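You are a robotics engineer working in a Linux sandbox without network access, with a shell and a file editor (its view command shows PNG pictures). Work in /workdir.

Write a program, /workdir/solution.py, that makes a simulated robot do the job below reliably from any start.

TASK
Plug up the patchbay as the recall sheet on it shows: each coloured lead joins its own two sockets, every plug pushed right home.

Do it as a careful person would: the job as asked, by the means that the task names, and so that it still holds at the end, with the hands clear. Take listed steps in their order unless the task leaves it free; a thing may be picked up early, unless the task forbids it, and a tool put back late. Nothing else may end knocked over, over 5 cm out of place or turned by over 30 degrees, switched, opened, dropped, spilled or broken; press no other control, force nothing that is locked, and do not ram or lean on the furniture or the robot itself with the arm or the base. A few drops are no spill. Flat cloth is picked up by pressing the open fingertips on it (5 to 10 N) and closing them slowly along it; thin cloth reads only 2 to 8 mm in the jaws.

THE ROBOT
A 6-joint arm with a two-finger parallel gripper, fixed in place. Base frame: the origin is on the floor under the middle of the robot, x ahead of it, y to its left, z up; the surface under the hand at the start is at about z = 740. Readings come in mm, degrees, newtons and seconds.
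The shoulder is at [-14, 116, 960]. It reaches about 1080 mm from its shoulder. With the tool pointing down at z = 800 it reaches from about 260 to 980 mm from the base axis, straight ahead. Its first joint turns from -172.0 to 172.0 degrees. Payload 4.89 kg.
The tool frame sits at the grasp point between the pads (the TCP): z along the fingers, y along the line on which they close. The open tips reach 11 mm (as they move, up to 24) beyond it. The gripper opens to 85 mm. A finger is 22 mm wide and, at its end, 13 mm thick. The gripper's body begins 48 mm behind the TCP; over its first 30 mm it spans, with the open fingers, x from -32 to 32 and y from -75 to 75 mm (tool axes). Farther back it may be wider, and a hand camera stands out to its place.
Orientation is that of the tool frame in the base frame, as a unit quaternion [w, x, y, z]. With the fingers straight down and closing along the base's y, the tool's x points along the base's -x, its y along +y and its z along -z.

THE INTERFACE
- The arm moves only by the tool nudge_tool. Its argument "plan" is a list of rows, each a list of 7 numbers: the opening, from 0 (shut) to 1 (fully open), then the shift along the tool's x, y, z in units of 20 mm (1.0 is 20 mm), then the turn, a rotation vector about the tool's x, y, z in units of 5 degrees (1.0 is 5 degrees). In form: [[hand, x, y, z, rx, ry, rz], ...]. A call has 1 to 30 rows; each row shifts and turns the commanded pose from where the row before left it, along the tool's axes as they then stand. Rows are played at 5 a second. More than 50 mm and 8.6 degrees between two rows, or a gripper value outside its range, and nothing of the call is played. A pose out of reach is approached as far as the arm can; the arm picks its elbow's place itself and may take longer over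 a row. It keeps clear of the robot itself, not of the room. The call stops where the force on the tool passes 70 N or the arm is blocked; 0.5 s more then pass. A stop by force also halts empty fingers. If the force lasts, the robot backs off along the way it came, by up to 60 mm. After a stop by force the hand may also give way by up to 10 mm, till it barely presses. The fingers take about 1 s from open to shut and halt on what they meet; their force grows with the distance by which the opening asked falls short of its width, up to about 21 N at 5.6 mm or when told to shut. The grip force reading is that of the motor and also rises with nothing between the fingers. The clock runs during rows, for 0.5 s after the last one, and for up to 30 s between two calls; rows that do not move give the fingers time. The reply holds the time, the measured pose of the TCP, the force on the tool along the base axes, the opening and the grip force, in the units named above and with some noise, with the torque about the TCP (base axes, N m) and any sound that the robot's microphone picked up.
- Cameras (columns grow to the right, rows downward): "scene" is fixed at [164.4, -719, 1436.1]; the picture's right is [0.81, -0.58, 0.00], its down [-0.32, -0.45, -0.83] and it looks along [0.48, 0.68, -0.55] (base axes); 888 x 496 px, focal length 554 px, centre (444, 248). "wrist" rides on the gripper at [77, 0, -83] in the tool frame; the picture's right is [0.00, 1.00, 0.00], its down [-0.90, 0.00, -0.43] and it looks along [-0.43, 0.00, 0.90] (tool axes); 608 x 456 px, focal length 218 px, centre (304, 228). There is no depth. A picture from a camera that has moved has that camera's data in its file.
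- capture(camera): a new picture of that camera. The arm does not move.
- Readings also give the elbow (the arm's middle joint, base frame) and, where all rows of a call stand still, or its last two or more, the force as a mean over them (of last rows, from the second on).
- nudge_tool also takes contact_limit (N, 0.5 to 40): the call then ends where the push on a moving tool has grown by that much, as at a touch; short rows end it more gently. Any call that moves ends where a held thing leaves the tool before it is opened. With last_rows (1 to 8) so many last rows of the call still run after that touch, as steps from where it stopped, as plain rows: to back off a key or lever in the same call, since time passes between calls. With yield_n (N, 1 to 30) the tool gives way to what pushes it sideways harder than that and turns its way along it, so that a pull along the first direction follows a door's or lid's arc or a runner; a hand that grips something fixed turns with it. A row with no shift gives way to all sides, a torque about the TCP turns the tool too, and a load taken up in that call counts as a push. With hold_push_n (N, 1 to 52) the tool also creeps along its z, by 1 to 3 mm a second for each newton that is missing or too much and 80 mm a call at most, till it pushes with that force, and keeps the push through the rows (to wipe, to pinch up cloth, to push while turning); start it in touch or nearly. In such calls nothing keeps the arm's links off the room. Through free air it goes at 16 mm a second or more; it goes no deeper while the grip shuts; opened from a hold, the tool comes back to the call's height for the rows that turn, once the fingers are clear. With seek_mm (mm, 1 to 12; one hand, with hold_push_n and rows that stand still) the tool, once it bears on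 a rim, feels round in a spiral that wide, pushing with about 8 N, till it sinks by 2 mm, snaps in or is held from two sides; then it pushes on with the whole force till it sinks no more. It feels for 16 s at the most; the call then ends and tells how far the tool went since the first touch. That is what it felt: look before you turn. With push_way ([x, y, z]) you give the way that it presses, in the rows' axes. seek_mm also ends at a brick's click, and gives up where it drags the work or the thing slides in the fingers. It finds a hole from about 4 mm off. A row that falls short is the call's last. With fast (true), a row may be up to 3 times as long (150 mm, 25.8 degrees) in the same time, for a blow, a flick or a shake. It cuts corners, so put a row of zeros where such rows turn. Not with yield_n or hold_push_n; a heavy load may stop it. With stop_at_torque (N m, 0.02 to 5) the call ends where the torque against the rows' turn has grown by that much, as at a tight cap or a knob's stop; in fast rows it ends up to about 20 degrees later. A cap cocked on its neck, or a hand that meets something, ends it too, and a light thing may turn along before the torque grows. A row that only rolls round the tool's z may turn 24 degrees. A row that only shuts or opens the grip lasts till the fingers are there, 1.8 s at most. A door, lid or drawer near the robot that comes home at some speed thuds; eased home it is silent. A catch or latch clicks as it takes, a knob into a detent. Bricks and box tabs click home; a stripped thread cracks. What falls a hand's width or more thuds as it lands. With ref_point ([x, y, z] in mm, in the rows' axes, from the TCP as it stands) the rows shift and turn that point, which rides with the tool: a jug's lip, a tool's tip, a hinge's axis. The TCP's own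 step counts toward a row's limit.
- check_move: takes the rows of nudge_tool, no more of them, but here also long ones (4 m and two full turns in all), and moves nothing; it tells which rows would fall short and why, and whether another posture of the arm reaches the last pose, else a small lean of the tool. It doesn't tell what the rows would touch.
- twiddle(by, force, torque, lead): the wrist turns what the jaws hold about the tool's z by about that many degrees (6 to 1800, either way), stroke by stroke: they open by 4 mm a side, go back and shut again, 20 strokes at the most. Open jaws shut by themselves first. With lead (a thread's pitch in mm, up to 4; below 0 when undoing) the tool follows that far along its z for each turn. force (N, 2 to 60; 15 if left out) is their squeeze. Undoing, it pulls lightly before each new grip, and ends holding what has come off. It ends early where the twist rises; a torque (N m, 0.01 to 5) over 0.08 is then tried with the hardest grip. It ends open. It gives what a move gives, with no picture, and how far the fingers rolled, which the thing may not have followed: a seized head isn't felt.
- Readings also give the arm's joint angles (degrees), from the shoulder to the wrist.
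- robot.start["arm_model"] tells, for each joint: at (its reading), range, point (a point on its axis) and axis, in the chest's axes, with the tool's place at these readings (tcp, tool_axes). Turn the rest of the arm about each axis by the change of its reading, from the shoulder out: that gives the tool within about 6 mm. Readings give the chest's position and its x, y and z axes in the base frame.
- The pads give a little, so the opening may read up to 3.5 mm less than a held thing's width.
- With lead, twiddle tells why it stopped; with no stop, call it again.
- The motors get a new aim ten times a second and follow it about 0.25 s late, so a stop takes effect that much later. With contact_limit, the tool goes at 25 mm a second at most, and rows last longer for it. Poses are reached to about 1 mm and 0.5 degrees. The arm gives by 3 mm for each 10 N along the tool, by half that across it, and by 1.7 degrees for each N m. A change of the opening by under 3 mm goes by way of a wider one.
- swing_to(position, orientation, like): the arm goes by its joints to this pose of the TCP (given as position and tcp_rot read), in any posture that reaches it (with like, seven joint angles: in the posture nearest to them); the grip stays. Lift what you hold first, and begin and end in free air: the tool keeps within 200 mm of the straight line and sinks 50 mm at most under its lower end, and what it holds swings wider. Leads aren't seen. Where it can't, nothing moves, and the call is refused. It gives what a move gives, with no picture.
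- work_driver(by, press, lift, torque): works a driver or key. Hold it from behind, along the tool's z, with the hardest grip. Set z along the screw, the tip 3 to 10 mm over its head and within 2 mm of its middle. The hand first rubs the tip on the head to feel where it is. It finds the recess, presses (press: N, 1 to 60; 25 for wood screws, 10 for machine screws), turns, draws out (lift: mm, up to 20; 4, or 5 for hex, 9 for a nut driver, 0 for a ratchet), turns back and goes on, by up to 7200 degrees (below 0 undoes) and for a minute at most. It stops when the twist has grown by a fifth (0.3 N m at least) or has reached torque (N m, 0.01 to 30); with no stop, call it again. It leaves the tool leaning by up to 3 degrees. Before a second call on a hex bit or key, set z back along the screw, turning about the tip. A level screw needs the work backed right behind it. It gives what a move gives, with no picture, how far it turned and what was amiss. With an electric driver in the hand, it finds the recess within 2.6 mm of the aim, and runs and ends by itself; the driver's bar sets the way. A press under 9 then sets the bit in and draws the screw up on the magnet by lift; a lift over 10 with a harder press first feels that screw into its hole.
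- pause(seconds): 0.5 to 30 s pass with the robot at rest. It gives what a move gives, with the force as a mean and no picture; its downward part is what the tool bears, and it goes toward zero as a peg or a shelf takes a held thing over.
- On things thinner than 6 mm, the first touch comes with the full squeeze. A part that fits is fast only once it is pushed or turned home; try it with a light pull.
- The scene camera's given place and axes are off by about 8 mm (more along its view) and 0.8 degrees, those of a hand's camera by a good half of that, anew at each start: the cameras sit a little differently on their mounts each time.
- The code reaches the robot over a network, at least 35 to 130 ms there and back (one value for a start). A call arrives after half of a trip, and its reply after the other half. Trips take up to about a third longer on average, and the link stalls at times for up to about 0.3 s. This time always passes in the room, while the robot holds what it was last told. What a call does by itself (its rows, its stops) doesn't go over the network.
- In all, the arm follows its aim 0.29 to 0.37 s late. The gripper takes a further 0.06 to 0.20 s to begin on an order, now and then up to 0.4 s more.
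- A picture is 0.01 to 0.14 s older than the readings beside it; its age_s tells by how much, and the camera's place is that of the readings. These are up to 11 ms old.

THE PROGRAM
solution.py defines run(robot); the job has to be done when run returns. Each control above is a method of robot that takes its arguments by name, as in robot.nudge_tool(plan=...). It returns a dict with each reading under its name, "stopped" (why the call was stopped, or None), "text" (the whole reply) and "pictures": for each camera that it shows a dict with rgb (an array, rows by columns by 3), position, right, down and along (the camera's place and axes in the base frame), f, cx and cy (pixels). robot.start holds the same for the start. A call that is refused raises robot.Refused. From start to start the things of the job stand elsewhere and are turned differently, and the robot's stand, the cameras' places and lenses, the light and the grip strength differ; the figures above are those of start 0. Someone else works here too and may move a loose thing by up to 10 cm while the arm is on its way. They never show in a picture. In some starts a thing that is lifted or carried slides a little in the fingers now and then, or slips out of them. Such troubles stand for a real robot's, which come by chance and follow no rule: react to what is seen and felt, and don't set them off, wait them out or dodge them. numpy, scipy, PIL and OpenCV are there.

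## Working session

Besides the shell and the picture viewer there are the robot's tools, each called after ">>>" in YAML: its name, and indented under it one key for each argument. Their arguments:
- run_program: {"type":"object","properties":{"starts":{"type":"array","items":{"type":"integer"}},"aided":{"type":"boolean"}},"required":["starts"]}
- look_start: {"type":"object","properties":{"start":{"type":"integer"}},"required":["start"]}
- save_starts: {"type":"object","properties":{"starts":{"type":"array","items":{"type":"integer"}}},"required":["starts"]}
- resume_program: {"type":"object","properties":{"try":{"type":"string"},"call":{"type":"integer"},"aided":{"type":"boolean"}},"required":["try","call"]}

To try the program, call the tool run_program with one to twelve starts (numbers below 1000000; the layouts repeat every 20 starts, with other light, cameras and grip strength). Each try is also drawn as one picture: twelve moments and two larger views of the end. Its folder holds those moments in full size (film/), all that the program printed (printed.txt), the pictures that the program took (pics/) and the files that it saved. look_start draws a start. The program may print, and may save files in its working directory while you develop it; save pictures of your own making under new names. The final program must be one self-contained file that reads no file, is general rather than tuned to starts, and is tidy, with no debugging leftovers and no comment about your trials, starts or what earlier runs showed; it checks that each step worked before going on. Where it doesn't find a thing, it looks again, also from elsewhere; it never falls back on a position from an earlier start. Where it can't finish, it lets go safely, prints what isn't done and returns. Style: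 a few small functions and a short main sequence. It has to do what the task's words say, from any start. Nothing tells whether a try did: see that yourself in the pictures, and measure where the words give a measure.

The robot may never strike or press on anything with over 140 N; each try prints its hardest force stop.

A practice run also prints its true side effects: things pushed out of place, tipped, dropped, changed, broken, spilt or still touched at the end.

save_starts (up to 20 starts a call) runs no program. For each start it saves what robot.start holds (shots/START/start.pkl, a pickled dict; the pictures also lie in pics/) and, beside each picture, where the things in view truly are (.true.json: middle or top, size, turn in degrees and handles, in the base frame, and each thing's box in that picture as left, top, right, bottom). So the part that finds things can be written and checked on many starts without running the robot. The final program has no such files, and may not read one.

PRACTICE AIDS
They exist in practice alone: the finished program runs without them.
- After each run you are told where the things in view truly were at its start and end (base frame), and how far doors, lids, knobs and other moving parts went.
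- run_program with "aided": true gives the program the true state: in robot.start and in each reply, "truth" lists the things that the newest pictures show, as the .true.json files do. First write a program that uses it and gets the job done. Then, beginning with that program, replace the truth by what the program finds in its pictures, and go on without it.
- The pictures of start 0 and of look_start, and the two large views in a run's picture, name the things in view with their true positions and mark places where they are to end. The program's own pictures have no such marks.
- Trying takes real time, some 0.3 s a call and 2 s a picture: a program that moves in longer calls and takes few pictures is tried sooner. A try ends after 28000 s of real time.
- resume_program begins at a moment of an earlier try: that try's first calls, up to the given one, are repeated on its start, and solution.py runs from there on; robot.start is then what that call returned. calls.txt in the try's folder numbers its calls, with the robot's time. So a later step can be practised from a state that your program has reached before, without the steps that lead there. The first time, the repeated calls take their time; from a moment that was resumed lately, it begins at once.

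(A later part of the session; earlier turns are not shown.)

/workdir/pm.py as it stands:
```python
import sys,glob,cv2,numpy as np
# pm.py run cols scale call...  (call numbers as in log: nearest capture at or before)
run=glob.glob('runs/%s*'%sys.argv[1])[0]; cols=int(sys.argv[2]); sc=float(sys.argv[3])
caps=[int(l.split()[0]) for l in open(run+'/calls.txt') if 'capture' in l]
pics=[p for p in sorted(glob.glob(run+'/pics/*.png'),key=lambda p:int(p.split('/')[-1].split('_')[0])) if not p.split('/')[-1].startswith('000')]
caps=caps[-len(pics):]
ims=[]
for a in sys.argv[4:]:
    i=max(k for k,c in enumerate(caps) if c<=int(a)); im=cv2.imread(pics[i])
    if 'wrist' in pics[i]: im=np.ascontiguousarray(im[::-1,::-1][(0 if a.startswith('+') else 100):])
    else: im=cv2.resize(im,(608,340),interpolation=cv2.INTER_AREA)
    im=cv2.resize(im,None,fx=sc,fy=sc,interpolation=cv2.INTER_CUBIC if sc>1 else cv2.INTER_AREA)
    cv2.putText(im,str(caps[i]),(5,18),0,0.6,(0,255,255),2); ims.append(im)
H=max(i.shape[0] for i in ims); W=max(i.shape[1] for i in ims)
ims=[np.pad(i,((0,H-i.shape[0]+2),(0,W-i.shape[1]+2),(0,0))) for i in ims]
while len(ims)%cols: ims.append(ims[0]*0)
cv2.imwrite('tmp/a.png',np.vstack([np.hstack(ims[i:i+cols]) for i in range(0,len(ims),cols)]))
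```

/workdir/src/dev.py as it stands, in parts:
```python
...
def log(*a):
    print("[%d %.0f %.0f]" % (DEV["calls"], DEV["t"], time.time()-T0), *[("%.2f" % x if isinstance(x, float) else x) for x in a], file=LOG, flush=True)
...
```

>>> run_program:
  starts: [42,43,46]

```text
start 42: the program ran to its end; ended at 977 s after 471 calls; force stops 0; side effects: none; picture: runs/014_start42/film.png
truly, at the start (base frame, mm): green patch lead middle [452.0, 204.0, 743.0]; green jack plug middle [577.0, 250.0, 747.0], turned -80.0 degrees; green jack plug middle [601.0, 209.0, 747.0], turned -80.0 degrees; red patch lead middle [387.0, 123.0, 743.0]; red jack plug middle [534.0, 142.0, 747.0], turned -91.0 degrees; red jack plug middle [518.0, 98.0, 747.0], turned -91.0 degrees; white patch lead middle [369.0, 48.0, 743.0]; white jack plug middle [505.0, 59.0, 747.0], turned -90.0 degrees; white jack plug middle [509.0, 31.0, 747.0], turned -86.0 degrees; yellow patch lead middle [432.0, -66.0, 745.0]; yellow jack plug middle [579.0, -64.0, 747.0], turned 93.0 degrees; yellow jack plug middle [551.0, -109.0, 749.0], turned 64.0 degrees; blue patch lead middle [418.0, -137.0, 743.0]; blue jack plug middle [551.0, -134.0, 747.0], turned -99.0 degrees; blue jack plug middle [561.0, -180.0, 747.0], turned -99.0 degrees; pink patch lead middle [398.0, -225.0, 743.0]
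truly, at the end (base frame, mm): green patch lead middle [554.0, 76.0, 810.0]; green jack plug middle [680.0, 32.0, 852.0], turned -98.0 degrees; green jack plug middle [684.0, 58.0, 802.0], turned -97.0 degrees; red patch lead middle [557.0, 46.0, 808.0]; red jack plug middle [670.0, -45.0, 802.0], turned -98.0 degrees; red jack plug middle [687.0, 83.0, 852.0], turned -97.0 degrees; white patch lead middle [552.0, 28.0, 800.0]; white jack plug middle [674.0, -19.0, 852.0], turned -98.0 degrees; white jack plug middle [677.0, 6.0, 802.0], turned -97.0 degrees; yellow patch lead middle [536.0, -75.0, 800.0]; yellow jack plug middle [657.0, -149.0, 802.0], turned 83.0 degrees; yellow jack plug middle [667.0, -71.0, 852.0], turned 83.0 degrees; blue patch lead middle [528.0, -157.0, 793.0]; blue jack plug middle [661.0, -123.0, 852.0], turned -97.0 degrees; blue jack plug middle [644.0, -252.0, 802.0], turned -97.0 degrees; pink patch lead middle [528.0, -135.0, 794.0]
plugged 16 tries {3: ['pulled', 'pulled', 'home'], 4: ['pulled', 'home'], 7: ['pulled', 'home'], 12: ['missed', 'missed', 'missed', 'pulled', 'missed', 'home'], 14: ['pulled', 'home']}
Every lead is plugged as the sheet shows.

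start 43: the program ran to its end; ended at 955 s after 477 calls; force stops 0; side effects: none; picture: runs/014_start43/film.png
truly, at the start (base frame, mm): green patch lead middle [505.0, 226.0, 743.0]; green jack plug middle [635.0, 198.0, 747.0], turned -112.0 degrees; green jack plug middle [634.0, 151.0, 747.0], turned -112.0 degrees; red patch lead middle [407.0, 42.0, 743.0]; red jack plug middle [552.0, 71.0, 747.0], turned -87.0 degrees; red jack plug middle [539.0, 26.0, 747.0], turned -87.0 degrees; white patch lead middle [449.0, -36.0, 743.0]; white jack plug middle [582.0, -37.0, 747.0], turned -100.0 degrees; white jack plug middle [589.0, -83.0, 747.0], turned -100.0 degrees; yellow patch lead middle [392.0, -223.0, 743.0]; yellow jack plug middle [516.0, -139.0, 747.0], turned -63.0 degrees; yellow jack plug middle [513.0, -175.0, 747.0], turned -58.0 degrees; blue patch lead middle [445.0, -324.0, 747.0]; blue jack plug middle [569.0, -278.0, 747.0], turned 116.0 degrees; blue jack plug middle [585.0, -317.0, 749.0], turned 85.0 degrees; pink patch lead middle [413.0, -338.0, 743.0]
truly, at the end (base frame, mm): green patch lead middle [530.0, -49.0, 800.0]; green jack plug middle [660.0, -71.0, 852.0], turned -91.0 degrees; green jack plug middle [660.0, -45.0, 802.0], turned -90.0 degrees; red patch lead middle [529.0, -81.0, 798.0]; red jack plug middle [660.0, -19.0, 852.0], turned -90.0 degrees; red jack plug middle [660.0, -149.0, 802.0], turned -90.0 degrees; white patch lead middle [526.0, -115.0, 810.0]; white jack plug middle [660.0, -123.0, 852.0], turned -91.0 degrees; white jack plug middle [660.0, -97.0, 802.0], turned -90.0 degrees; yellow patch lead middle [530.0, -211.0, 788.0]; yellow jack plug middle [660.0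, -175.0, 852.0], turned -90.0 degrees; yellow jack plug middle [659.0, -253.0, 802.0], turned -90.0 degrees; blue patch lead middle [483.0, -219.0, 779.0]; blue jack plug middle [659.0, -227.0, 852.0], turned 90.0 degrees; blue jack plug middle [379.0, -55.0, 747.0], turned -157.0 degrees; pink patch lead middle [537.0, -241.0, 789.0]
plugged 15 tries {3: ['pulled', 'home'], 4: ['missed', 'missed', 'missed', 'pulled', 'home'], 14: ['missed', 'missed', 'missed', 'pulled', 'missed', 'missed', 'missed']}
plugged 15 tries {0: [], 1: [], 2: [], 3: [], 4: [], 5: [], 6: [], 7: [], 8: [], 9: [], 10: [], 11: [], 12: [], 13: [], 14: [], 15: []}
plugged 15 tries {0: [], 1: [], 2: [], 3: [], 4: [], 5: [], 6: [], 7: [], 8: [], 9: [], 10: [], 11: [], 12: [], 13: [], 14: [], 15: []}
Not plugged right home: blue

start 46: the program ran to its end; ended at 1102 s after 607 calls; force stops 0; side effects: none; picture: runs/014_start46/film.png
truly, at the start (base frame, mm): green patch lead middle [522.0, 305.0, 743.0]; green jack plug middle [655.0, 312.0, 747.0], turned -97.0 degrees; green jack plug middle [666.0, 267.0, 747.0], turned -97.0 degrees; red patch lead middle [487.0, 160.0, 743.0]; red jack plug middle [636.0, 157.0, 747.0], turned -99.0 degrees; red jack plug middle [613.0, 117.0, 747.0], turned -99.0 degrees; white patch lead middle [424.0, 6.0, 743.0]; white jack plug middle [549.0, 51.0, 747.0], turned -80.0 degrees; white jack plug middle [573.0, 10.0, 747.0], turned -80.0 degrees; yellow patch lead middle [433.0, -93.0, 743.0]; yellow jack plug middle [577.0, -55.0, 747.0], turned -83.0 degrees; yellow jack plug middle [566.0, -101.0, 747.0], turned -83.0 degrees; blue patch lead middle [444.0, -162.0, 743.0]; blue jack plug middle [576.0, -148.0, 747.0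], turned -94.0 degrees; blue jack plug middle [589.0, -193.0, 747.0], turned -94.0 degrees; pink patch lead middle [448.0, -237.0, 743.0]
truly, at the end (base frame, mm): green patch lead middle [612.0, 110.0, 810.0]; green jack plug middle [743.0, 81.0, 852.0], turned -99.0 degrees; green jack plug middle [747.0, 107.0, 802.0], turned -99.0 degrees; red patch lead middle [628.0, 104.0, 795.0]; red jack plug middle [731.0, 4.0, 802.0], turned -99.0 degrees; red jack plug middle [751.0, 132.0, 852.0], turned -98.0 degrees; white patch lead middle [604.0, 57.0, 811.0]; white jack plug middle [735.0, 30.0, 852.0], turned -99.0 degrees; white jack plug middle [739.0, 55.0, 802.0], turned -99.0 degrees; yellow patch lead middle [604.0, -28.0, 791.0]; yellow jack plug middle [727.0, -22.0, 852.0], turned -98.0 degrees; yellow jack plug middle [715.0, -99.0, 802.0], turned -99.0 degrees; blue patch lead middle [584.0, -106.0, 795.0]; blue jack plug middle [719.0, -73.0, 852.0], turned -99.0 degrees; blue jack plug middle [699.0, -202.0, 802.0], turned -99.0 degrees; pink patch lead middle [595.0, -71.0, 789.0]
plugged 14 tries {0: ['pulled', 'pulled', 'home'], 4: ['missed', 'home'], 6: ['missed', 'missed', 'missed', 'pulled', 'missed', 'missed', 'missed'], 7: ['missed', 'home'], 15: ['missed', 'missed', 'missed', 'pulled', 'missed', 'missed', 'missed']}
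plugged 16 tries {0: [], 1: [], 2: [], 3: [], 4: [], 5: [], 7: [], 8: [], 9: [], 10: [], 11: [], 12: [], 13: [], 14: [], 15: ['missed', 'missed', 'missed', 'pulled', 'home']}
Every lead is plugged as the sheet shows.
```

```bash
cd /workdir; cat > lg.sh <<'E'
# short view of a log:  sh lg.sh 014_start42 [width]
grep -vE "\] (track|gap|spots|enter|grip|push) " runs/$1*/log.txt | sed -E 's/array|np.float64|np.float32//g; s/ T err.*//; s/ None$//; s/\(\(/(/g; s/\]\)/]/g; s/\.,/,/g; s/\.\]/]/g; s/ +/ /g; s/^\[([0-9]+) [0-9]+ [0-9]+\]/\1/' | cut -c1-${2:-130}
E
sh lg.sh 014_start42 | sed -n '/== yellow 12/,$p' | head -120
```

```text
130 == yellow 12 0.00 []
134 search (-118, 12) [([-107, 32, 7], 4, 0.99, (3.0)), ([-130, -10, 7], -28, 0.95, (29.0))]
136 fit [-129.1 -9.5 8.5] [-25.6 4.9] 1.00
138 down [-0.7 0. -1.6] [-0.7 -0.9 0. ]
140 shut 14.10 [ 5.7 0. -19.1 0. -0. ] [0.3 0.5 0.7]
141 HEARD thud
142 STOP stopped in row 1: the held thing left the tool; the commanded pose is now the measured one
142 SHORT [ 534.2 -100.5 915.7] [ 481.2 37.5 1218.5] st position: [-0.3, 0.1, 960.0] chest axes: [[1.0, 0.0, 0.0002], [0.0, 1.0, -
146 == yellow 12 0.00 ['missed']
150 search (-136, -7) [([-105, -20, 7], -28, 0.97, (27.0)), ([-90, 39, 7], 12, 0.95, (10.0))]
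152 fit [-104.4 -19.4 8.8] [-24. 3.7] 1.00
154 down [ 0.5 0.1 10.5] [0.9 0.2 0.6]
155 swept [-108.6 -17.8 34.6] [-0.2 -0.7 0.4]
157 == yellow 12 0.00 ['missed', 'missed']
161 search (-105, -20) [([-90, 40, 7], 12, 1.0, (6.0)), ([-104, -19, 7], -20, 0.99, (12.0))]
163 fit [-103.8 -19.4 8. ] [-24. 4.1] 1.00
165 down [ 0.3 -0.9 10.7] [-1.2 -0.3 -0.6]
166 swept [-109.1 -19.1 35.9] [1.1 0.2 1.5]
168 == yellow 12 0.00 ['missed', 'missed', 'missed']
172 search (-104, -19) [([-91, 39, 7], 12, 1.0, (6.0)), ([-104, -19, 7], -20, 0.98, (6.0))]
174 cable [-291.1 29.6 2.5] 0 0.99498016
176 cable [-290.9 29.2 2.5] 0 1.0
178 down [-0.2 0.1 0.5] [-0.1 0.4 0.6]
179 cable shut 4.50 [-291.1 29.3 24.8]
182 pulled [-299.8 315.8 46.1] 4.50 [0.3 0.4 1.6]
184 == pink 11 0.00 []
188 search (-127, -155) [([-118, -132, 7], -12, 0.97, (5.0)), ([-136, -176, 7], -12, 0.96, (6.0))]
190 fit [-118.2 -132. 7.6] [-9.9 -0. ] 0.97
192 down [ 0.3 0.2 -1.4] [ 0.5 -0.1 0.3]
194 shut 14.30 [ 4.7 -0. -20.3 -0. -0.1] [-0.5 0.5 0.6]
205 == yellow 12 0.00 ['missed', 'missed', 'missed', 'pulled']
209 search (-90, 315) [([-88, 343, 7], -4, 1.0, (7.0)), ([-112, 367, 7], 4, 1.0, (24.0))]
211 fit [-89.1 343. 7.7] [-2.7 -0.1] 1.00
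213 down [0. 0.1 7.4] [-0.3 0.6 0.4]
214 swept [-88.9 343.3 21.9] [-1.3 0.9 3.7]
217 == yellow 12 0.00 ['missed', 'missed', 'missed', 'pulled', 'missed']
221 search (-88, 343) [([-115, 382, 7], 12, 1.0, (5.0)), ([-89, 343, 7], -4, 1.0, (0.0))]
223 fit [-88.9 343.1 7.2] [-2.4 0.1] 1.00
225 down [-0.2 0.7 -1. ] [-0.4 0.8 0.2]
227 shut 14.00 [ 5.5 0. -20.4 0. -0.1] [-0.5 0. 0.4]
240 == yellow 3 0.00 []
242 search (-280, 131) [([-247, 118, 7], 84, 0.97, (206.0))]
244 cable [-246.8 117.3 2.5] 70 0.6183874
246 cable [-244.5 125.4 2.5] 80 0.7475043
248 down [0.7 0.7 0.7] [ 0.1 -0.6 -0.6]
249 cable shut 14.20 [-243.9 126.2 25.1]
249 pulled [-243.9 126.2 25.1] 14.20 [0.3 0. 2.2]
251 == yellow 3 0.00 ['pulled']
253 search (-247, 118) [([-243, 119, 7], 84, 1.0, (200.0))]
255 cable [-240.6 75.2 2.5] -90 0.7646448
257 cable [-242.9 73.3 2.5] 80 0.8009566
259 down [-0.1 -0.5 5.3] [ 0.4 -0.1 1.9]
260 cable shut 4.30 [-242.8 72.7 29.5]
264 pulled [-279.9 70.1 45.3] 4.30 [1.1 0.3 1. ]
266 == yellow 3 0.00 ['pulled', 'pulled']
268 search (-280, 151) [([-282, 113, 7], 100, 0.93, (10.0))]
270 fit [-283.3 112.4 8.3] [100.1 -1.4] 0.98
272 down [ 0.6 0.5 -1.9] [ 1. -0.3 -0.1]
274 shut 14.00 [ 4.5 0. -19.3 0. -0. ] [ 0.5 -0.2 0.4]
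285 == pink 5 0.00 []
287 search (-220, -157) [([-232, -144, 7], -92, 0.97, (4.0))]
289 fit [-232.7 -144.1 8.5] [-95.8 -2.4] 0.98
291 down [-0.1 0.2 -2.2] [0.7 0.6 0. ]
293 shut 14.10 [ 5. 0. -19. -0. 0] [0.4 0.1 0.8]
301 == purple 13 38.00 []
305 search (-83, -376) [([ -89, -354, 7], 28, 0.96, (5.0)), ([ -76, -399, 7], 28, 0.95, (7.0))]
307 fit [ -75.9 -397.8 7.1] [30.2 -0.4] 1.00
309 down [ 0.4 -0.1 -0.8] [ 1.3 -0.8 -0.5]
311 shut 13.90 [ 4.8 0. -20.6 0. 0.1] [-0.3 -0.7 -0.3]
323 == blue 14 0.00 []
327 search (-119, -60) [([-127, -48, 7], -12, 0.98, (221.0))]
329 cable [-325.2 -36.5 2.5] 20 0.98681
331 cable [-320.8 -35.6 2.5] 10 1.0
333 down [-0.4 -1.4 0.6] [ 0.2 0.1 -0.3]
334 cable shut 4.50 [-321.2 -36.9 25. ]
337 pulled [-299.8 314.6 46.1] 4.50 [-0.6 1.1 0.1]
339 == blue 14 0.00 ['pulled']
343 search (-90, 315) [([-111, 357, 7], 4, 1.0, (5.0)), ([-89, 292, 7], -4, 0.99, (3.0))]
345 fit [-88.7 292.7 6.9] [-2.3 0.2] 1.00
347 down [ 0. -0.4 -0.5] [ 0. 0.8 -0.1]
349 shut 14.10 [ 5. 0. -20.9 -0. -0.3] [-0.1 0.5 0.6]
359 == blue 4 0.00 []
361 search (-280, 7) [([-247, 21, 7], 84, 0.98, (221.0))]
363 cable [-246. -12.9 2.5] 80 0.75427413
365 cable [-246.4 -18.9 2.5] 80 0.765625
367 down [-1.1 -1. 5. ] [-1.2 1. 2.3]
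368 cable shut 3.70 [-247.5 -20.3 29.8]
372 pulled [-279.6 -73.4 45.6] 3.70 [-0.2 0.3 -0.7]
374 == blue 4 0.00 ['pulled']
376 search (-280, 7) [([-276, -29, 7], 92, 0.97, (6.0))]
378 fit [-276.8 -29.6 7.3] [96. -0.6] 1.00
380 down [ 1.1 -0.8 -1. ] [0.2 0. 1. ]
382 shut 13.40 [ 5.8 0. -20.6 -0. -0. ] [-0.2 0.7 0.5]
390 == purple 7 0.00 []
392 search (-280, 59) [([-242, 94, 7], 92, 0.9, (213.0))]
394 cable [-235.6 61.1 2.5] -90 0.95702964
396 cable [-237.4 55.4 2.5] -90 1.0
398 down [ 0.8 -0.7 0.5] [ 0.8 -1.1 0.7]
399 cable shut 3.50 [-236.6 54.8 24.6]
403 pulled [-280.7 17.8 45.1] 3.50 [-0.1 -0.3 -0.4]
405 == purple 7 0.00 ['pulled']
407 search (-280, 99) [([-286, 57, 7], 100, 0.98, (6.0))]
409 fit [-287.2 56. 7.5] [101.7 -1.6] 0.95
411 down [-0. 0.4 -1.4] [ 1.3 -0.1 -0.2]
413 shut 14.00 [ 4.6 0. -20. 0. -0.2] [-0.2 0.2 0.7]
424 == orange 15 38.00 []
428 search (-90, -244) [([-105, -226, 7], 12, 1.0, (2.0)), ([ -77, -262, 7], 12, 0.98, (4.0))]
430 fit [ -76.6 -261.4 7.5] [12. -0.4] 1.00
432 down [-0.4 -0.2 -1.1] [-0.1 0.5 0.5]
434 shut 14.10 [ 4.9 -0. -19.9 -0. -0.1] [-1.2 0.5 -0.1]
444 == orange 6 0.00 []
446 search (-280, -45) [([-266, -38, 7], 92, 1.0, (2.0))]
448 fit [-266.9 -38.5 7.8] [90.6 -1.8] 1.00
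450 down [ 0.2 -0.4 -1.6] [0. 0.1 0.3]
452 shut 13.80 [ 5.4 0. -19.6 -0. 0.2] [ 0.6 -0.8 -0.8]
```

```bash
cd /workdir && sh lg.sh 014_start43 | sed -n '/== blue 14/,$p' | head -150
```

```text
256 == blue 14 0.00 []
260 search (-101, -86) [([-165, -133, 7], 68, 0.67, (53.0)), ([-188, -180, 7], -92, 0.59, (46.0))]
262 lost at hover
264 == blue 14 0.00 ['missed']
268 search (-188, -180) [([-185, -169, 7], -116, 0.7, (25.0)), ([-164, -133, 7], 60, 0.68, (47.0))]
270 lost at hover
272 == blue 14 0.00 ['missed', 'missed']
276 search (-185, -169) [([-164, -133, 7], 60, 0.69, (44.0))]
278 fit [-165.1 -132.6 8.5] [65.6 -1.3] 0.83
280 down [ 1. -0.2 13.8] [ 0.5 -0.1 0.5]
281 swept [-165.1 -135.1 35.7] [-0.8 0.2 2. ]
283 == blue 14 0.00 ['missed', 'missed', 'missed']
287 search (-164, -133) [([-200, -139, 7], 92, 0.77, (53.0))]
289 cable [-235.8 -329.8 2.5] -80 0.9967986
291 cable [-235.4 -329.5 2.5] -90 1.0
293 down [-0.2 0.5 1. ] [-0.3 -1.3 1.1]
294 cable shut 4.40 [-235.6 -329. 25.3]
298 pulled [-300. 312.7 45.6] 4.40 [ 0.4 -0.2 -0.3]
300 == blue 14 0.00 ['missed', 'missed', 'missed', 'pulled']
304 search (-90, 315) [([-116, 353, 7], 28, 0.98, (30.0)), ([-101, 375, 7], 12, 0.9, (25.0))]
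306 fit [-101.7 375.6 9.1] [15.9 -1.8] 1.00
308 down [ 0.4 -0.5 11.1] [ 0.3 -0.9 1.2]
309 swept [-102.9 375.1 32.1] [0.7 1.3 0. ]
311 == blue 14 0.00 ['missed', 'missed', 'missed', 'pulled', 'missed']
315 search (-101, 375) [([-101, 375, 7], 12, 0.99, (17.0)), ([-115, 352, 7], 28, 0.98, (31.0))]
317 fit [-101.3 375.9 7.9] [15.7 -1.4] 1.00
319 down [ 0.9 0.1 12.6] [-0.5 0.9 0.9]
320 swept [-101.1 375.8 29.5] [0.4 0.3 1. ]
322 == blue 14 0.00 ['missed', 'missed', 'missed', 'pulled', 'missed', 'missed']
326 search (-101, 375) [([-114, 351, 7], 28, 0.98, (34.0)), ([-101, 375, 7], 12, 0.98, (17.0))]
328 fit [-101.6 375.8 9. ] [15.8 -1.5] 1.00
330 down [ 1.4 0.3 11.4] [0.3 0.5 1.5]
331 swept [-103.1 375.6 33.6] [-0.4 -0.7 -0.3]
333 == purple 7 0.00 []
335 search (-280, 59) [([-275, 69, 7], 100, 0.98, (3.0))]
337 fit [-275.8 69. 8.4] [103.2 -1.3] 1.00
339 down [ 1.1 0.3 -2. ] [0.5 0.5 0. ]
341 shut 13.90 [ 4.1 0. -19.1 -0. 0.1] [ 0. -0.7 -0.3]
350 == blue 4 0.00 []
354 search (-101, 375) [([-113, 349, 7], 28, 0.99, (33.0)), ([-101, 376, 7], 12, 0.99, (18.0))]
356 fit [-101.6 375.6 8.4] [15.6 -1.4] 1.00
358 down [ 0.5 1.1 11.3] [-1. 0.4 1.2]
359 swept [-104.4 375.9 35.3] [0. 0.3 1. ]
361 == blue 4 0.00 ['missed']
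365 search (-101, 376) [([-111, 345, 7], 20, 0.98, (28.0)), ([-102, 376, 7], 20, 0.97, (12.0))]
367 fit [-101.2 375.8 8. ] [15.9 -1.2] 1.00
369 down [-0.3 0.2 11.3] [0.9 1. 0.6]
370 swept [-104.7 375.6 34.9] [-1.1 0.4 0. ]
372 == blue 4 0.00 ['missed', 'missed']
376 search (-102, 376) [([-110, 343, 7], 20, 0.99, (20.0)), ([-101, 375, 7], 12, 0.97, (14.0))]
378 fit [-101.4 375.8 7.8] [15.6 -1.3] 1.00
380 down [0.1 1.4 8.4] [0. 0.1 0.4]
381 swept [-105.1 376.1 35.1] [-0.9 1.1 2.4]
383 == blue 4 0.00 ['missed', 'missed', 'missed']
387 search (-101, 375) [([-106, 334, 7], 20, 0.97, (6.0)), ([-102, 376, 7], 20, 0.94, (5.0))]
389 cable [-307.5 315.3 2.5] 50 0.99975187
391 cable [-308.2 315.5 2.5] 50 1.0
393 down [0.9 0.7 0.9] [0.4 0.5 0.5]
394 cable shut 4.30 [-307.3 316.2 25.4]
397 pulled [-300.1 315.6 45.3] 4.30 [ 0.1 -0.3 -0.2]
399 == blue 4 0.00 ['missed', 'missed', 'missed', 'pulled']
403 search (-90, 315) [([-105, 405, 7], 28, 0.99, (10.0)), ([-100, 330, 7], 20, 0.98, (4.0))]
405 fit [-99.5 330.4 8.4] [17.3 -1.6] 1.00
407 down [-1.8 0.3 -2.1] [-0.8 0.2 0.8]
409 shut 13.90 [ 5.4 -0. -18.8 -0. -0.1] [ 0.2 -0.1 0.4]
421 == orange 15 38.00 []
425 search (-151, -238) [([-161, -227, 7], 12, 1.0, (1.0)), ([-140, -259, 7], 12, 0.98, (4.0))]
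427 fit [-140.2 -258.9 7.9] [11. -1] 0.98
429 down [ 0.3 -0.7 -1.3] [ 1.1 -0.4 1. ]
431 shut 13.90 [ 5.3 0. -20. -0. -0.1] [0.5 0.5 0.2]
441 == orange 6 0.00 []
443 search (-280, -45) [([-276, -26, 7], 100, 0.99, (3.0))]
445 fit [-275.9 -26.1 8.4] [99.8 -1.2] 1.00
447 down [-0.7 -0.6 -1.9] [-0.4 0. 0.5]
449 shut 13.70 [ 5.4 -0. -18.8 -0. -0.1] [-0.3 0.8 0.5]
```

```bash
cd /workdir && python3 pm.py 014_start43 3 0.8 16 260 262 270 278 287 304 306 317
```

```text
(no output)
```

View /workdir/tmp/a.png

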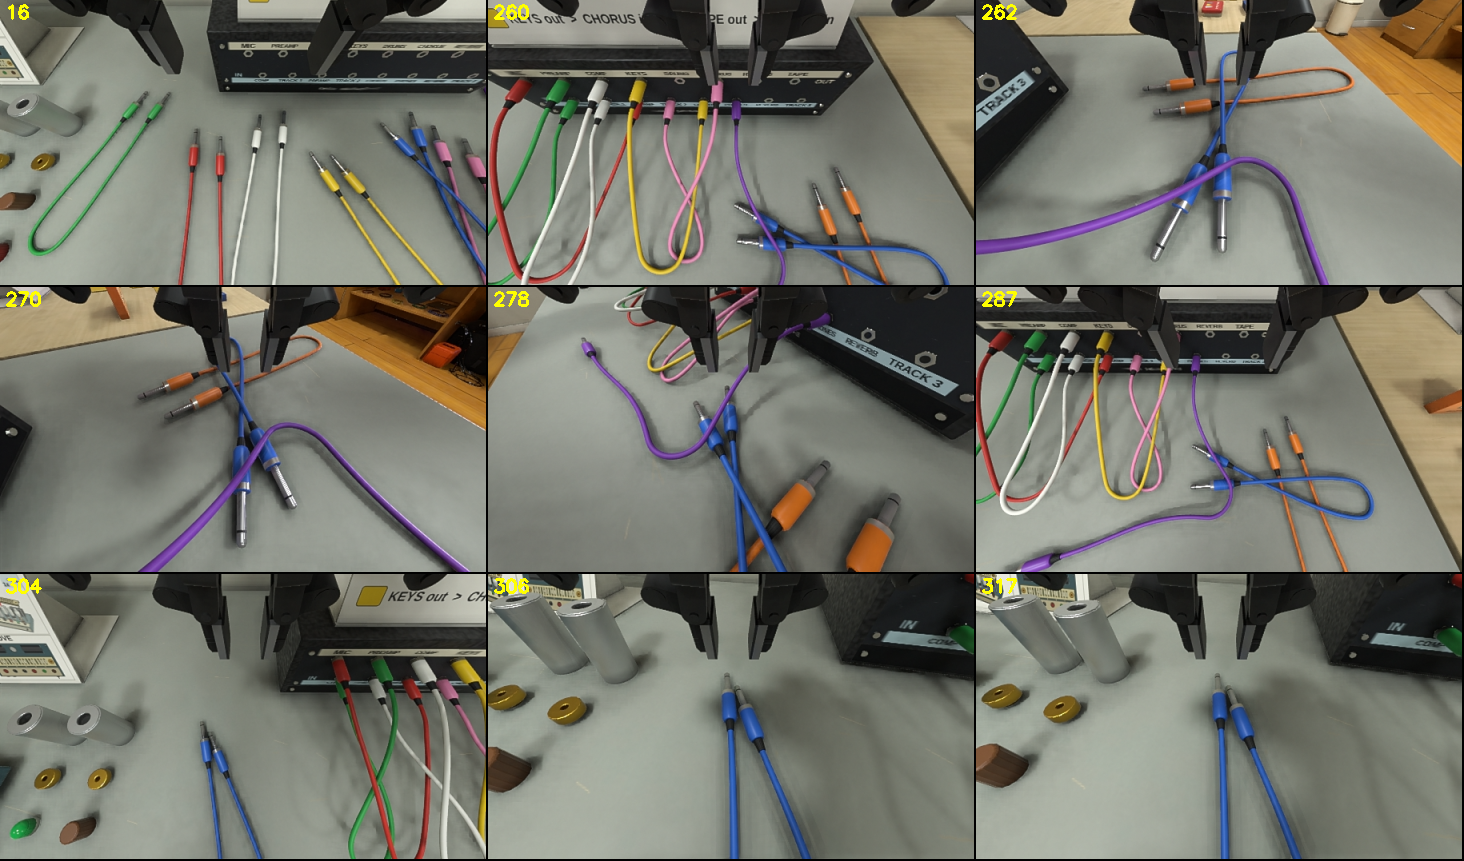

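```bash
cd /workdir && sh lg.sh 014_start46 110 | grep -vE "^[0-9]+ (fit|shut|cable \[)" | sed -n '/== red 0/,$p' | head -150
```

```text
123 == red 0 0.00 []
125 search (-220, 255) [([-177, 192, 7], 84, 0.96, (211.0))]
131 down [ 0.3 -1. 17.6] [-0.1 0. 2.1]
132 cable shut 0.00 [-175.7 157.9 41. ]
132 pulled [-175.7 157.9 41. ] 0.00 [0.4 0.2 1.2]
134 == red 0 0.00 ['pulled']
136 search (-177, 192) [([-168, 192, 7], 84, 0.68, (227.0))]
142 down [-0.8 0.3 15.4] [ 1. -1. 3]
143 cable shut 0.00 [-170.7 111.1 38.5]
143 pulled [-170.7 111.1 38.5] 0.00 [-0.9 -0.7 0. ]
145 == red 0 0.00 ['pulled', 'pulled']
147 search (-168, 192) [([-165, 193, 7], 92, 0.74, (221.0))]
151 down [-0.7 -0.1 0.2] [-0.3 0.8 0.5]
165 == pink 11 0.00 []
169 search (-123, -222) [([-114, -199, 7], -12, 0.94, (7.0)), ([-132, -242, 7], -12, 0.93, (8.0))]
173 down [0.1 0.2 0.3] [-0.6 -0.9 -0.5]
190 == yellow 12 0.00 []
194 search (-164, -44) [([-167, -66, 7], 12, 0.98, (4.0))]
198 down [ 0.8 -0. -0. ] [-0.4 -0.8 0.3]
211 == yellow 3 0.00 []
213 search (-220, -229) [([-177, -178, 7], -100, 0.9, (15.0))]
217 down [ 0. -0.4 -2.2] [-0.1 -0.5 0. ]
228 == pink 5 0.00 []
230 search (-280, 163) [([-272, 188, 7], 100, 0.9, (10.0))]
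234 down [ 0.5 -0.5 0.1] [-0.1 -0.3 0.2]
247 == purple 13 38.00 []
251 search (-103, -405) [([-121, -420, 7], -36, 0.98, (4.0)), ([ -88, -389, 7], -36, 0.97, (4.0))]
255 down [ 0. 1.1 -0.7] [0.5 0. 0.3]
270 == blue 14 0.00 []
274 search (-148, -111) [([-149, -109, 7], -4, 0.97, (202.0)), ([-130, -151, 7], -4, 0.97, (7.0))]
278 down [ 1. -0.5 0.2] [0.1 0. 0.3]
292 == blue 4 0.00 []
294 search (-280, 47) [([-278, 50, 7], 92, 0.98, (2.0))]
298 down [ 0.8 -1.8 0.9] [-0.6 0.3 0.5]
301 STOP stopped in row 7: the held thing left the tool; the commanded pose is now the measured one
301 SHORT [459.3 26.3 899.7] [460.1 25.1 913.6] st position: [-0.1, 0.2, 960.0] chest axes: [[1.0, 0.0, 0.0002
305 == blue 4 0.00 ['missed']
307 search (-278, 45) [([-269, 53, 7], 92, 0.95, (6.0))]
311 down [ 0.5 -0.1 -1.2] [-0.3 -0.3 0.2]
323 == purple 7 0.00 []
325 search (-220, -241) [([-216, -247, 7], -84, 0.87, (11.0))]
329 down [-1. -0.1 -0.4] [ 0.2 -0.1 0. ]
364 == purple 7 0.00 ['missed']
366 search (-220, -319) [([-223, -321, 7], -100, 0.94, (5.0))]
370 down [ 0.1 -0.5 -2.2] [-0.3 -0.2 -0.6]
380 == orange 15 38.00 []
384 search (-98, -312) [([ -48, -269, 7], -52, 0.96, (11.0)), ([ -60, -242, 7], -36, 0.78, (inf))]
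388 == orange 15 38.00 ['missed']
392 search (-48, -269) [([ -48, -269, 7], -52, 0.98, (7.0)), ([ -59, -243, 7], -36, 0.84, (inf))]
396 == orange 15 38.00 ['missed', 'missed']
400 search (-48, -269) [([ -49, -269, 7], -52, 0.97, (7.0)), ([ -59, -242, 7], -36, 0.85, (inf))]
404 == orange 15 38.00 ['missed', 'missed', 'missed']
408 search (-49, -269) [([ -49, -270, 7], -52, 0.96, (8.0)), ([ -60, -243, 7], -36, 0.85, (inf))]
414 down [1.5 1.4 1.4] [-0.1 0. -1. ]
415 cable shut 0.10 [-389.1 -214.2 25.4]
415 pulled [-389.1 -214.2 25.4] 0.10 [ 1. 0.3 -0.1]
417 == orange 15 38.00 ['missed', 'missed', 'missed', 'pulled']
421 search (-49, -270) [([ -49, -271, 7], -52, 0.97, (8.0)), ([ -60, -244, 7], -36, 0.82, (inf))]
425 == orange 15 38.00 ['missed', 'missed', 'missed', 'pulled', 'missed']
429 search (-49, -271) [([ -48, -270, 7], -52, 0.93, (10.0)), ([ -58, -242, 7], -28, 0.79, (inf))]
433 == orange 15 38.00 ['missed', 'missed', 'missed', 'pulled', 'missed', 'missed']
437 search (-48, -270) [([ -49, -271, 7], -52, 0.97, (7.0)), ([ -59, -242, 7], -28, 0.81, (inf))]
441 down [-0.5 -1.6 13.6] [-0.8 0. -0.3]
442 swept [ -50.2 -270.2 32.9] [-0.3 0.6 0.6]
444 == orange 6 0.00 []
448 search (-49, -271) [([ -50, -270, 7], -52, 0.98, (4.0)), ([ -59, -240, 7], -28, 0.88, (inf))]
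452 == orange 6 0.00 ['missed']
456 search (-50, -270) [([ -50, -269, 7], -52, 0.97, (8.0)), ([ -59, -241, 7], -28, 0.88, (inf))]
460 == orange 6 0.00 ['missed', 'missed']
464 search (-50, -269) [([ -49, -270, 7], -52, 0.95, (8.0)), ([ -58, -240, 7], -28, 0.88, (inf))]
468 == orange 6 0.00 ['missed', 'missed', 'missed']
472 search (-49, -270) [([ -48, -269, 7], -52, 0.96, (6.0)), ([ -59, -240, 7], -28, 0.9, (inf))]
478 down [ 1.2 -0.4 5.6] [0.1 0. 1. ]
479 cable shut 0.00 [-230.6 -143.2 30. ]
479 pulled [-230.6 -143.2 30. ] 0.00 [0.6 0.5 1.6]
481 == orange 6 0.00 ['missed', 'missed', 'missed', 'pulled']
485 search (-48, -269) [([ -58, -265, 7], -52, 0.98, (13.0)), ([ -65, -238, 7], -28, 0.81, (inf))]
489 down [ 0. -0. 12.5] [0.4 0.1 0.4]
490 swept [ -59.6 -263. 33.8] [-0.6 -0.3 0.2]
492 == orange 6 0.00 ['missed', 'missed', 'missed', 'pulled', 'missed']
496 search (-58, -265) [([ -56, -264, 7], -52, 0.97, (11.0)), ([ -64, -237, 7], -28, 0.9, (inf))]
500 down [-0. -0. 12.9] [0.2 0. 0.9]
501 swept [ -59.4 -262.5 35. ] [0.7 0.7 0.4]
503 == orange 6 0.00 ['missed', 'missed', 'missed', 'pulled', 'missed', 'missed']
507 search (-56, -264) [([ -56, -264, 7], -60, 1.0, (7.0)), ([ -62, -237, 7], -28, 0.89, (inf))]
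517 == orange 15 38.00 []
521 search (-56, -264) [([ -56, -264, 7], -52, 0.97, (13.0)), ([ -62, -235, 7], -28, 0.89, (inf))]
525 == orange 15 38.00 ['missed']
529 search (-56, -264) [([ -57, -263, 7], -60, 0.99, (5.0)), ([ -61, -235, 7], -28, 0.87, (inf))]
533 == orange 15 38.00 ['missed', 'missed']
537 search (-57, -263) [([ -57, -264, 7], -60, 0.99, (7.0)), ([ -61, -235, 7], -28, 0.85, (inf))]
541 == orange 15 38.00 ['missed', 'missed', 'missed']
545 search (-57, -264) [([ -56, -264, 7], -52, 0.98, (11.0)), ([ -62, -235, 7], -28, 0.9, (inf))]
551 down [-0.9 -0.1 1.5] [-0.4 -0.6 0.7]
552 cable shut 4.40 [-214.1 -121. 25.6]
555 pulled [-300.3 315.8 44.8] 4.40 [-0.7 0.8 -0.2]
557 == orange 15 38.00 ['missed', 'missed', 'missed', 'pulled']
561 search (-90, 315) [([-123, 370, 7], 28, 1.0, (7.0)), ([-90, 323, 7], -4, 0.99, (2.0))]
565 down [ 0.3 1.1 -1.3] [-0.2 -0.6 -0.5]
582 == orange 6 0.00 []
584 search (-280, -45) [([-259, -83, 7], 108, 0.86, (16.0))]
588 down [-0.2 -0.5 -0.3] [ 0.1 -0.6 0.3]
```

```bash
cd /workdir && sed -n '/^\[323 /,/^\[366 /p' runs/014_start46/log.txt | cut -c1-330; python3 pm.py 014_start46 3 0.8 14 +125 +129 +384 386 +410 +412 476 +549
```

```text
[323 623 1590] == purple 7 0.00 []
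[325 625 1593] search (-220, -241) [(array([-216., -247.,    7.]), -84, 0.87, np.float64(11.0))]
[325 625 1594] spots {0: (0, None)} -> (np.float64(11.27141002074594), None)
[327 630 1597] fit [-216.4 -247.9    7.6] [-87.9  -0.7] 0.97 None
[329 635 1600] down [-1.  -0.1 -0.4] [ 0.2 -0.1  0. ]
[331 637 1603] shut 13.70 [  4.9   0.  -21.4   0.    0.1] [-0.1 -0.3  0.4]
[334 643 1626] track [-0.1  0.1 -0.   0. ] 2
[334 643 1626] grip [  4.9   0.  -21.4   0.    0.1] [  4.7   0.  -21.5  -0.    1.7] 0.80 13.70 None
[336 648 1646] enter [-19.7  -0.3  -0.3] [-1.1  1.3  0.9]
[337 652 1666] push [-3.9 -1.  -0.7] [-1.5  1.  -1.1] 0
[339 653 1676] gap 7 5.27 0.60
[342 658 1702] push [-3.5 -0.6 -0.8] [-1.3  0.4 -0.1] 0
[344 660 1713] gap 7 5.22 0.87
[350 668 1753] push [-2.9 -0.7 -1.1] [ 2.2 -0.5 -0.2] 0
[352 670 1763] gap 7 4.89 0.73
[364 693 1884] == purple 7 0.00 ['missed']
[366 696 1890] search (-220, -319) [(array([-223., -321.,    7.]), -100, 0.94, np.float64(5.0))]
```

View /workdir/tmp/a.png

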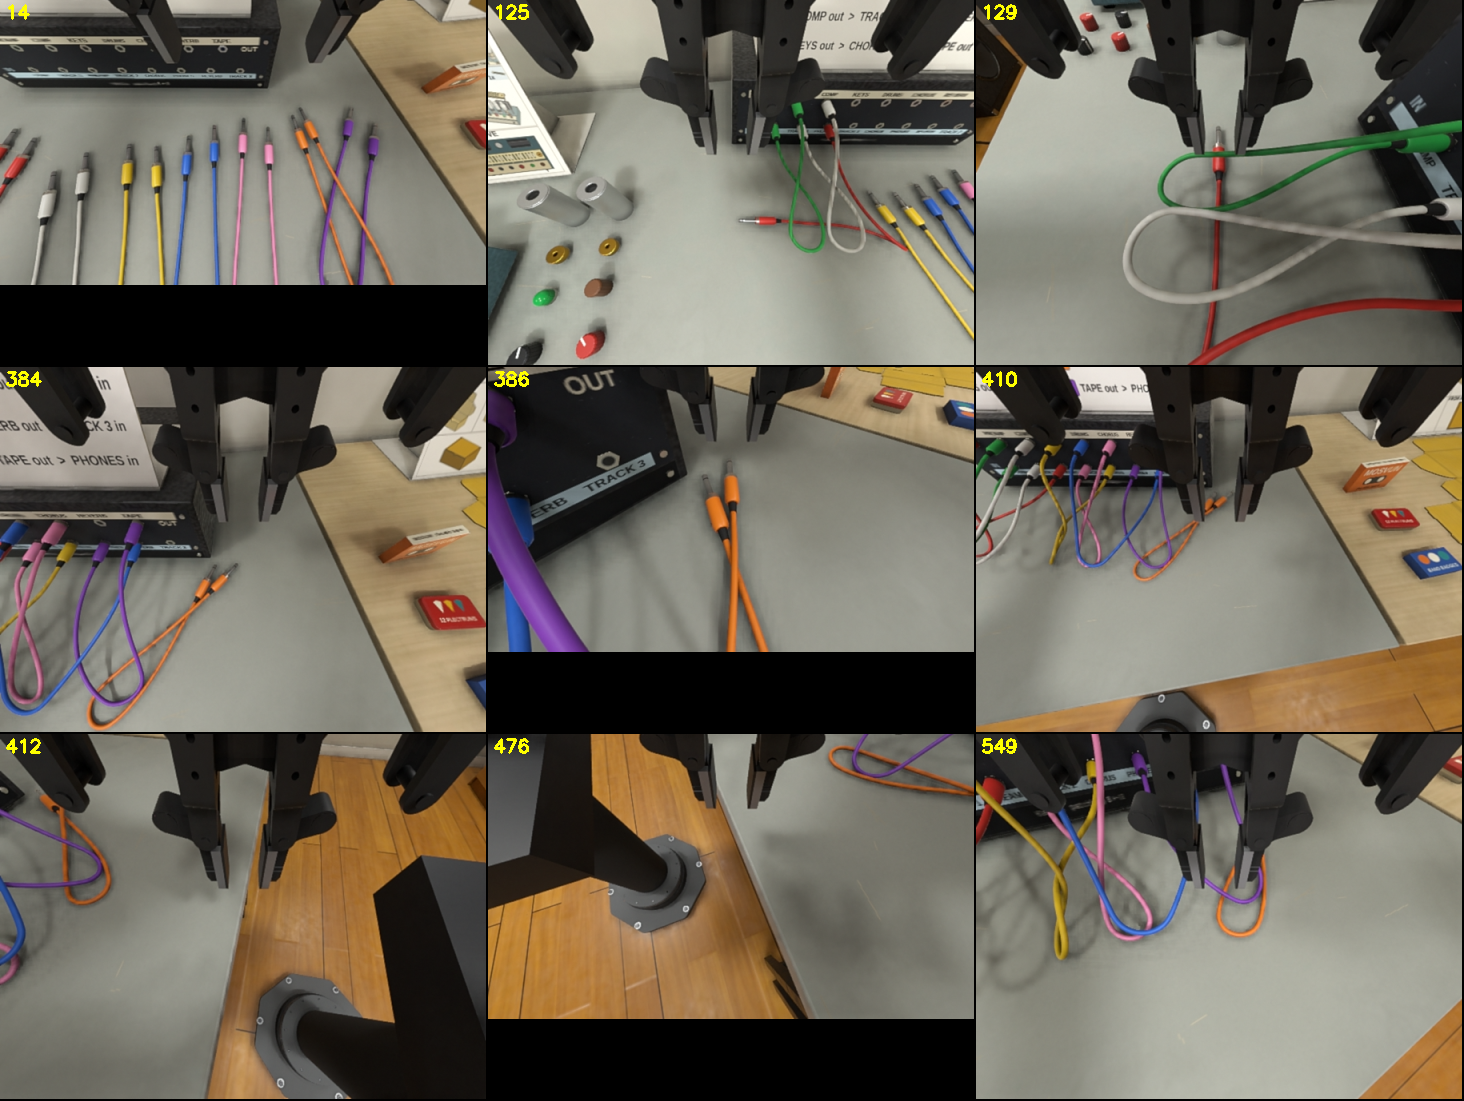

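```bash
cd /workdir && python3 pm.py 014_start46 2 1.0 +334 +339 +352 354; sed -n '335,346p' runs/014_start46/calls.txt | cut -c1-260
```

```text
335 645.1 s nudge_tool
336 648.0 s nudge_tool
337 651.9 s nudge_tool
338 653.1 s nudge_tool
339 653.2 s capture
340 654.7 s nudge_tool
341 656.2 s nudge_tool
342 658.3 s nudge_tool
343 659.6 s nudge_tool
344 659.7 s capture
345 661.2 s nudge_tool
346 662.2 s nudge_tool
```

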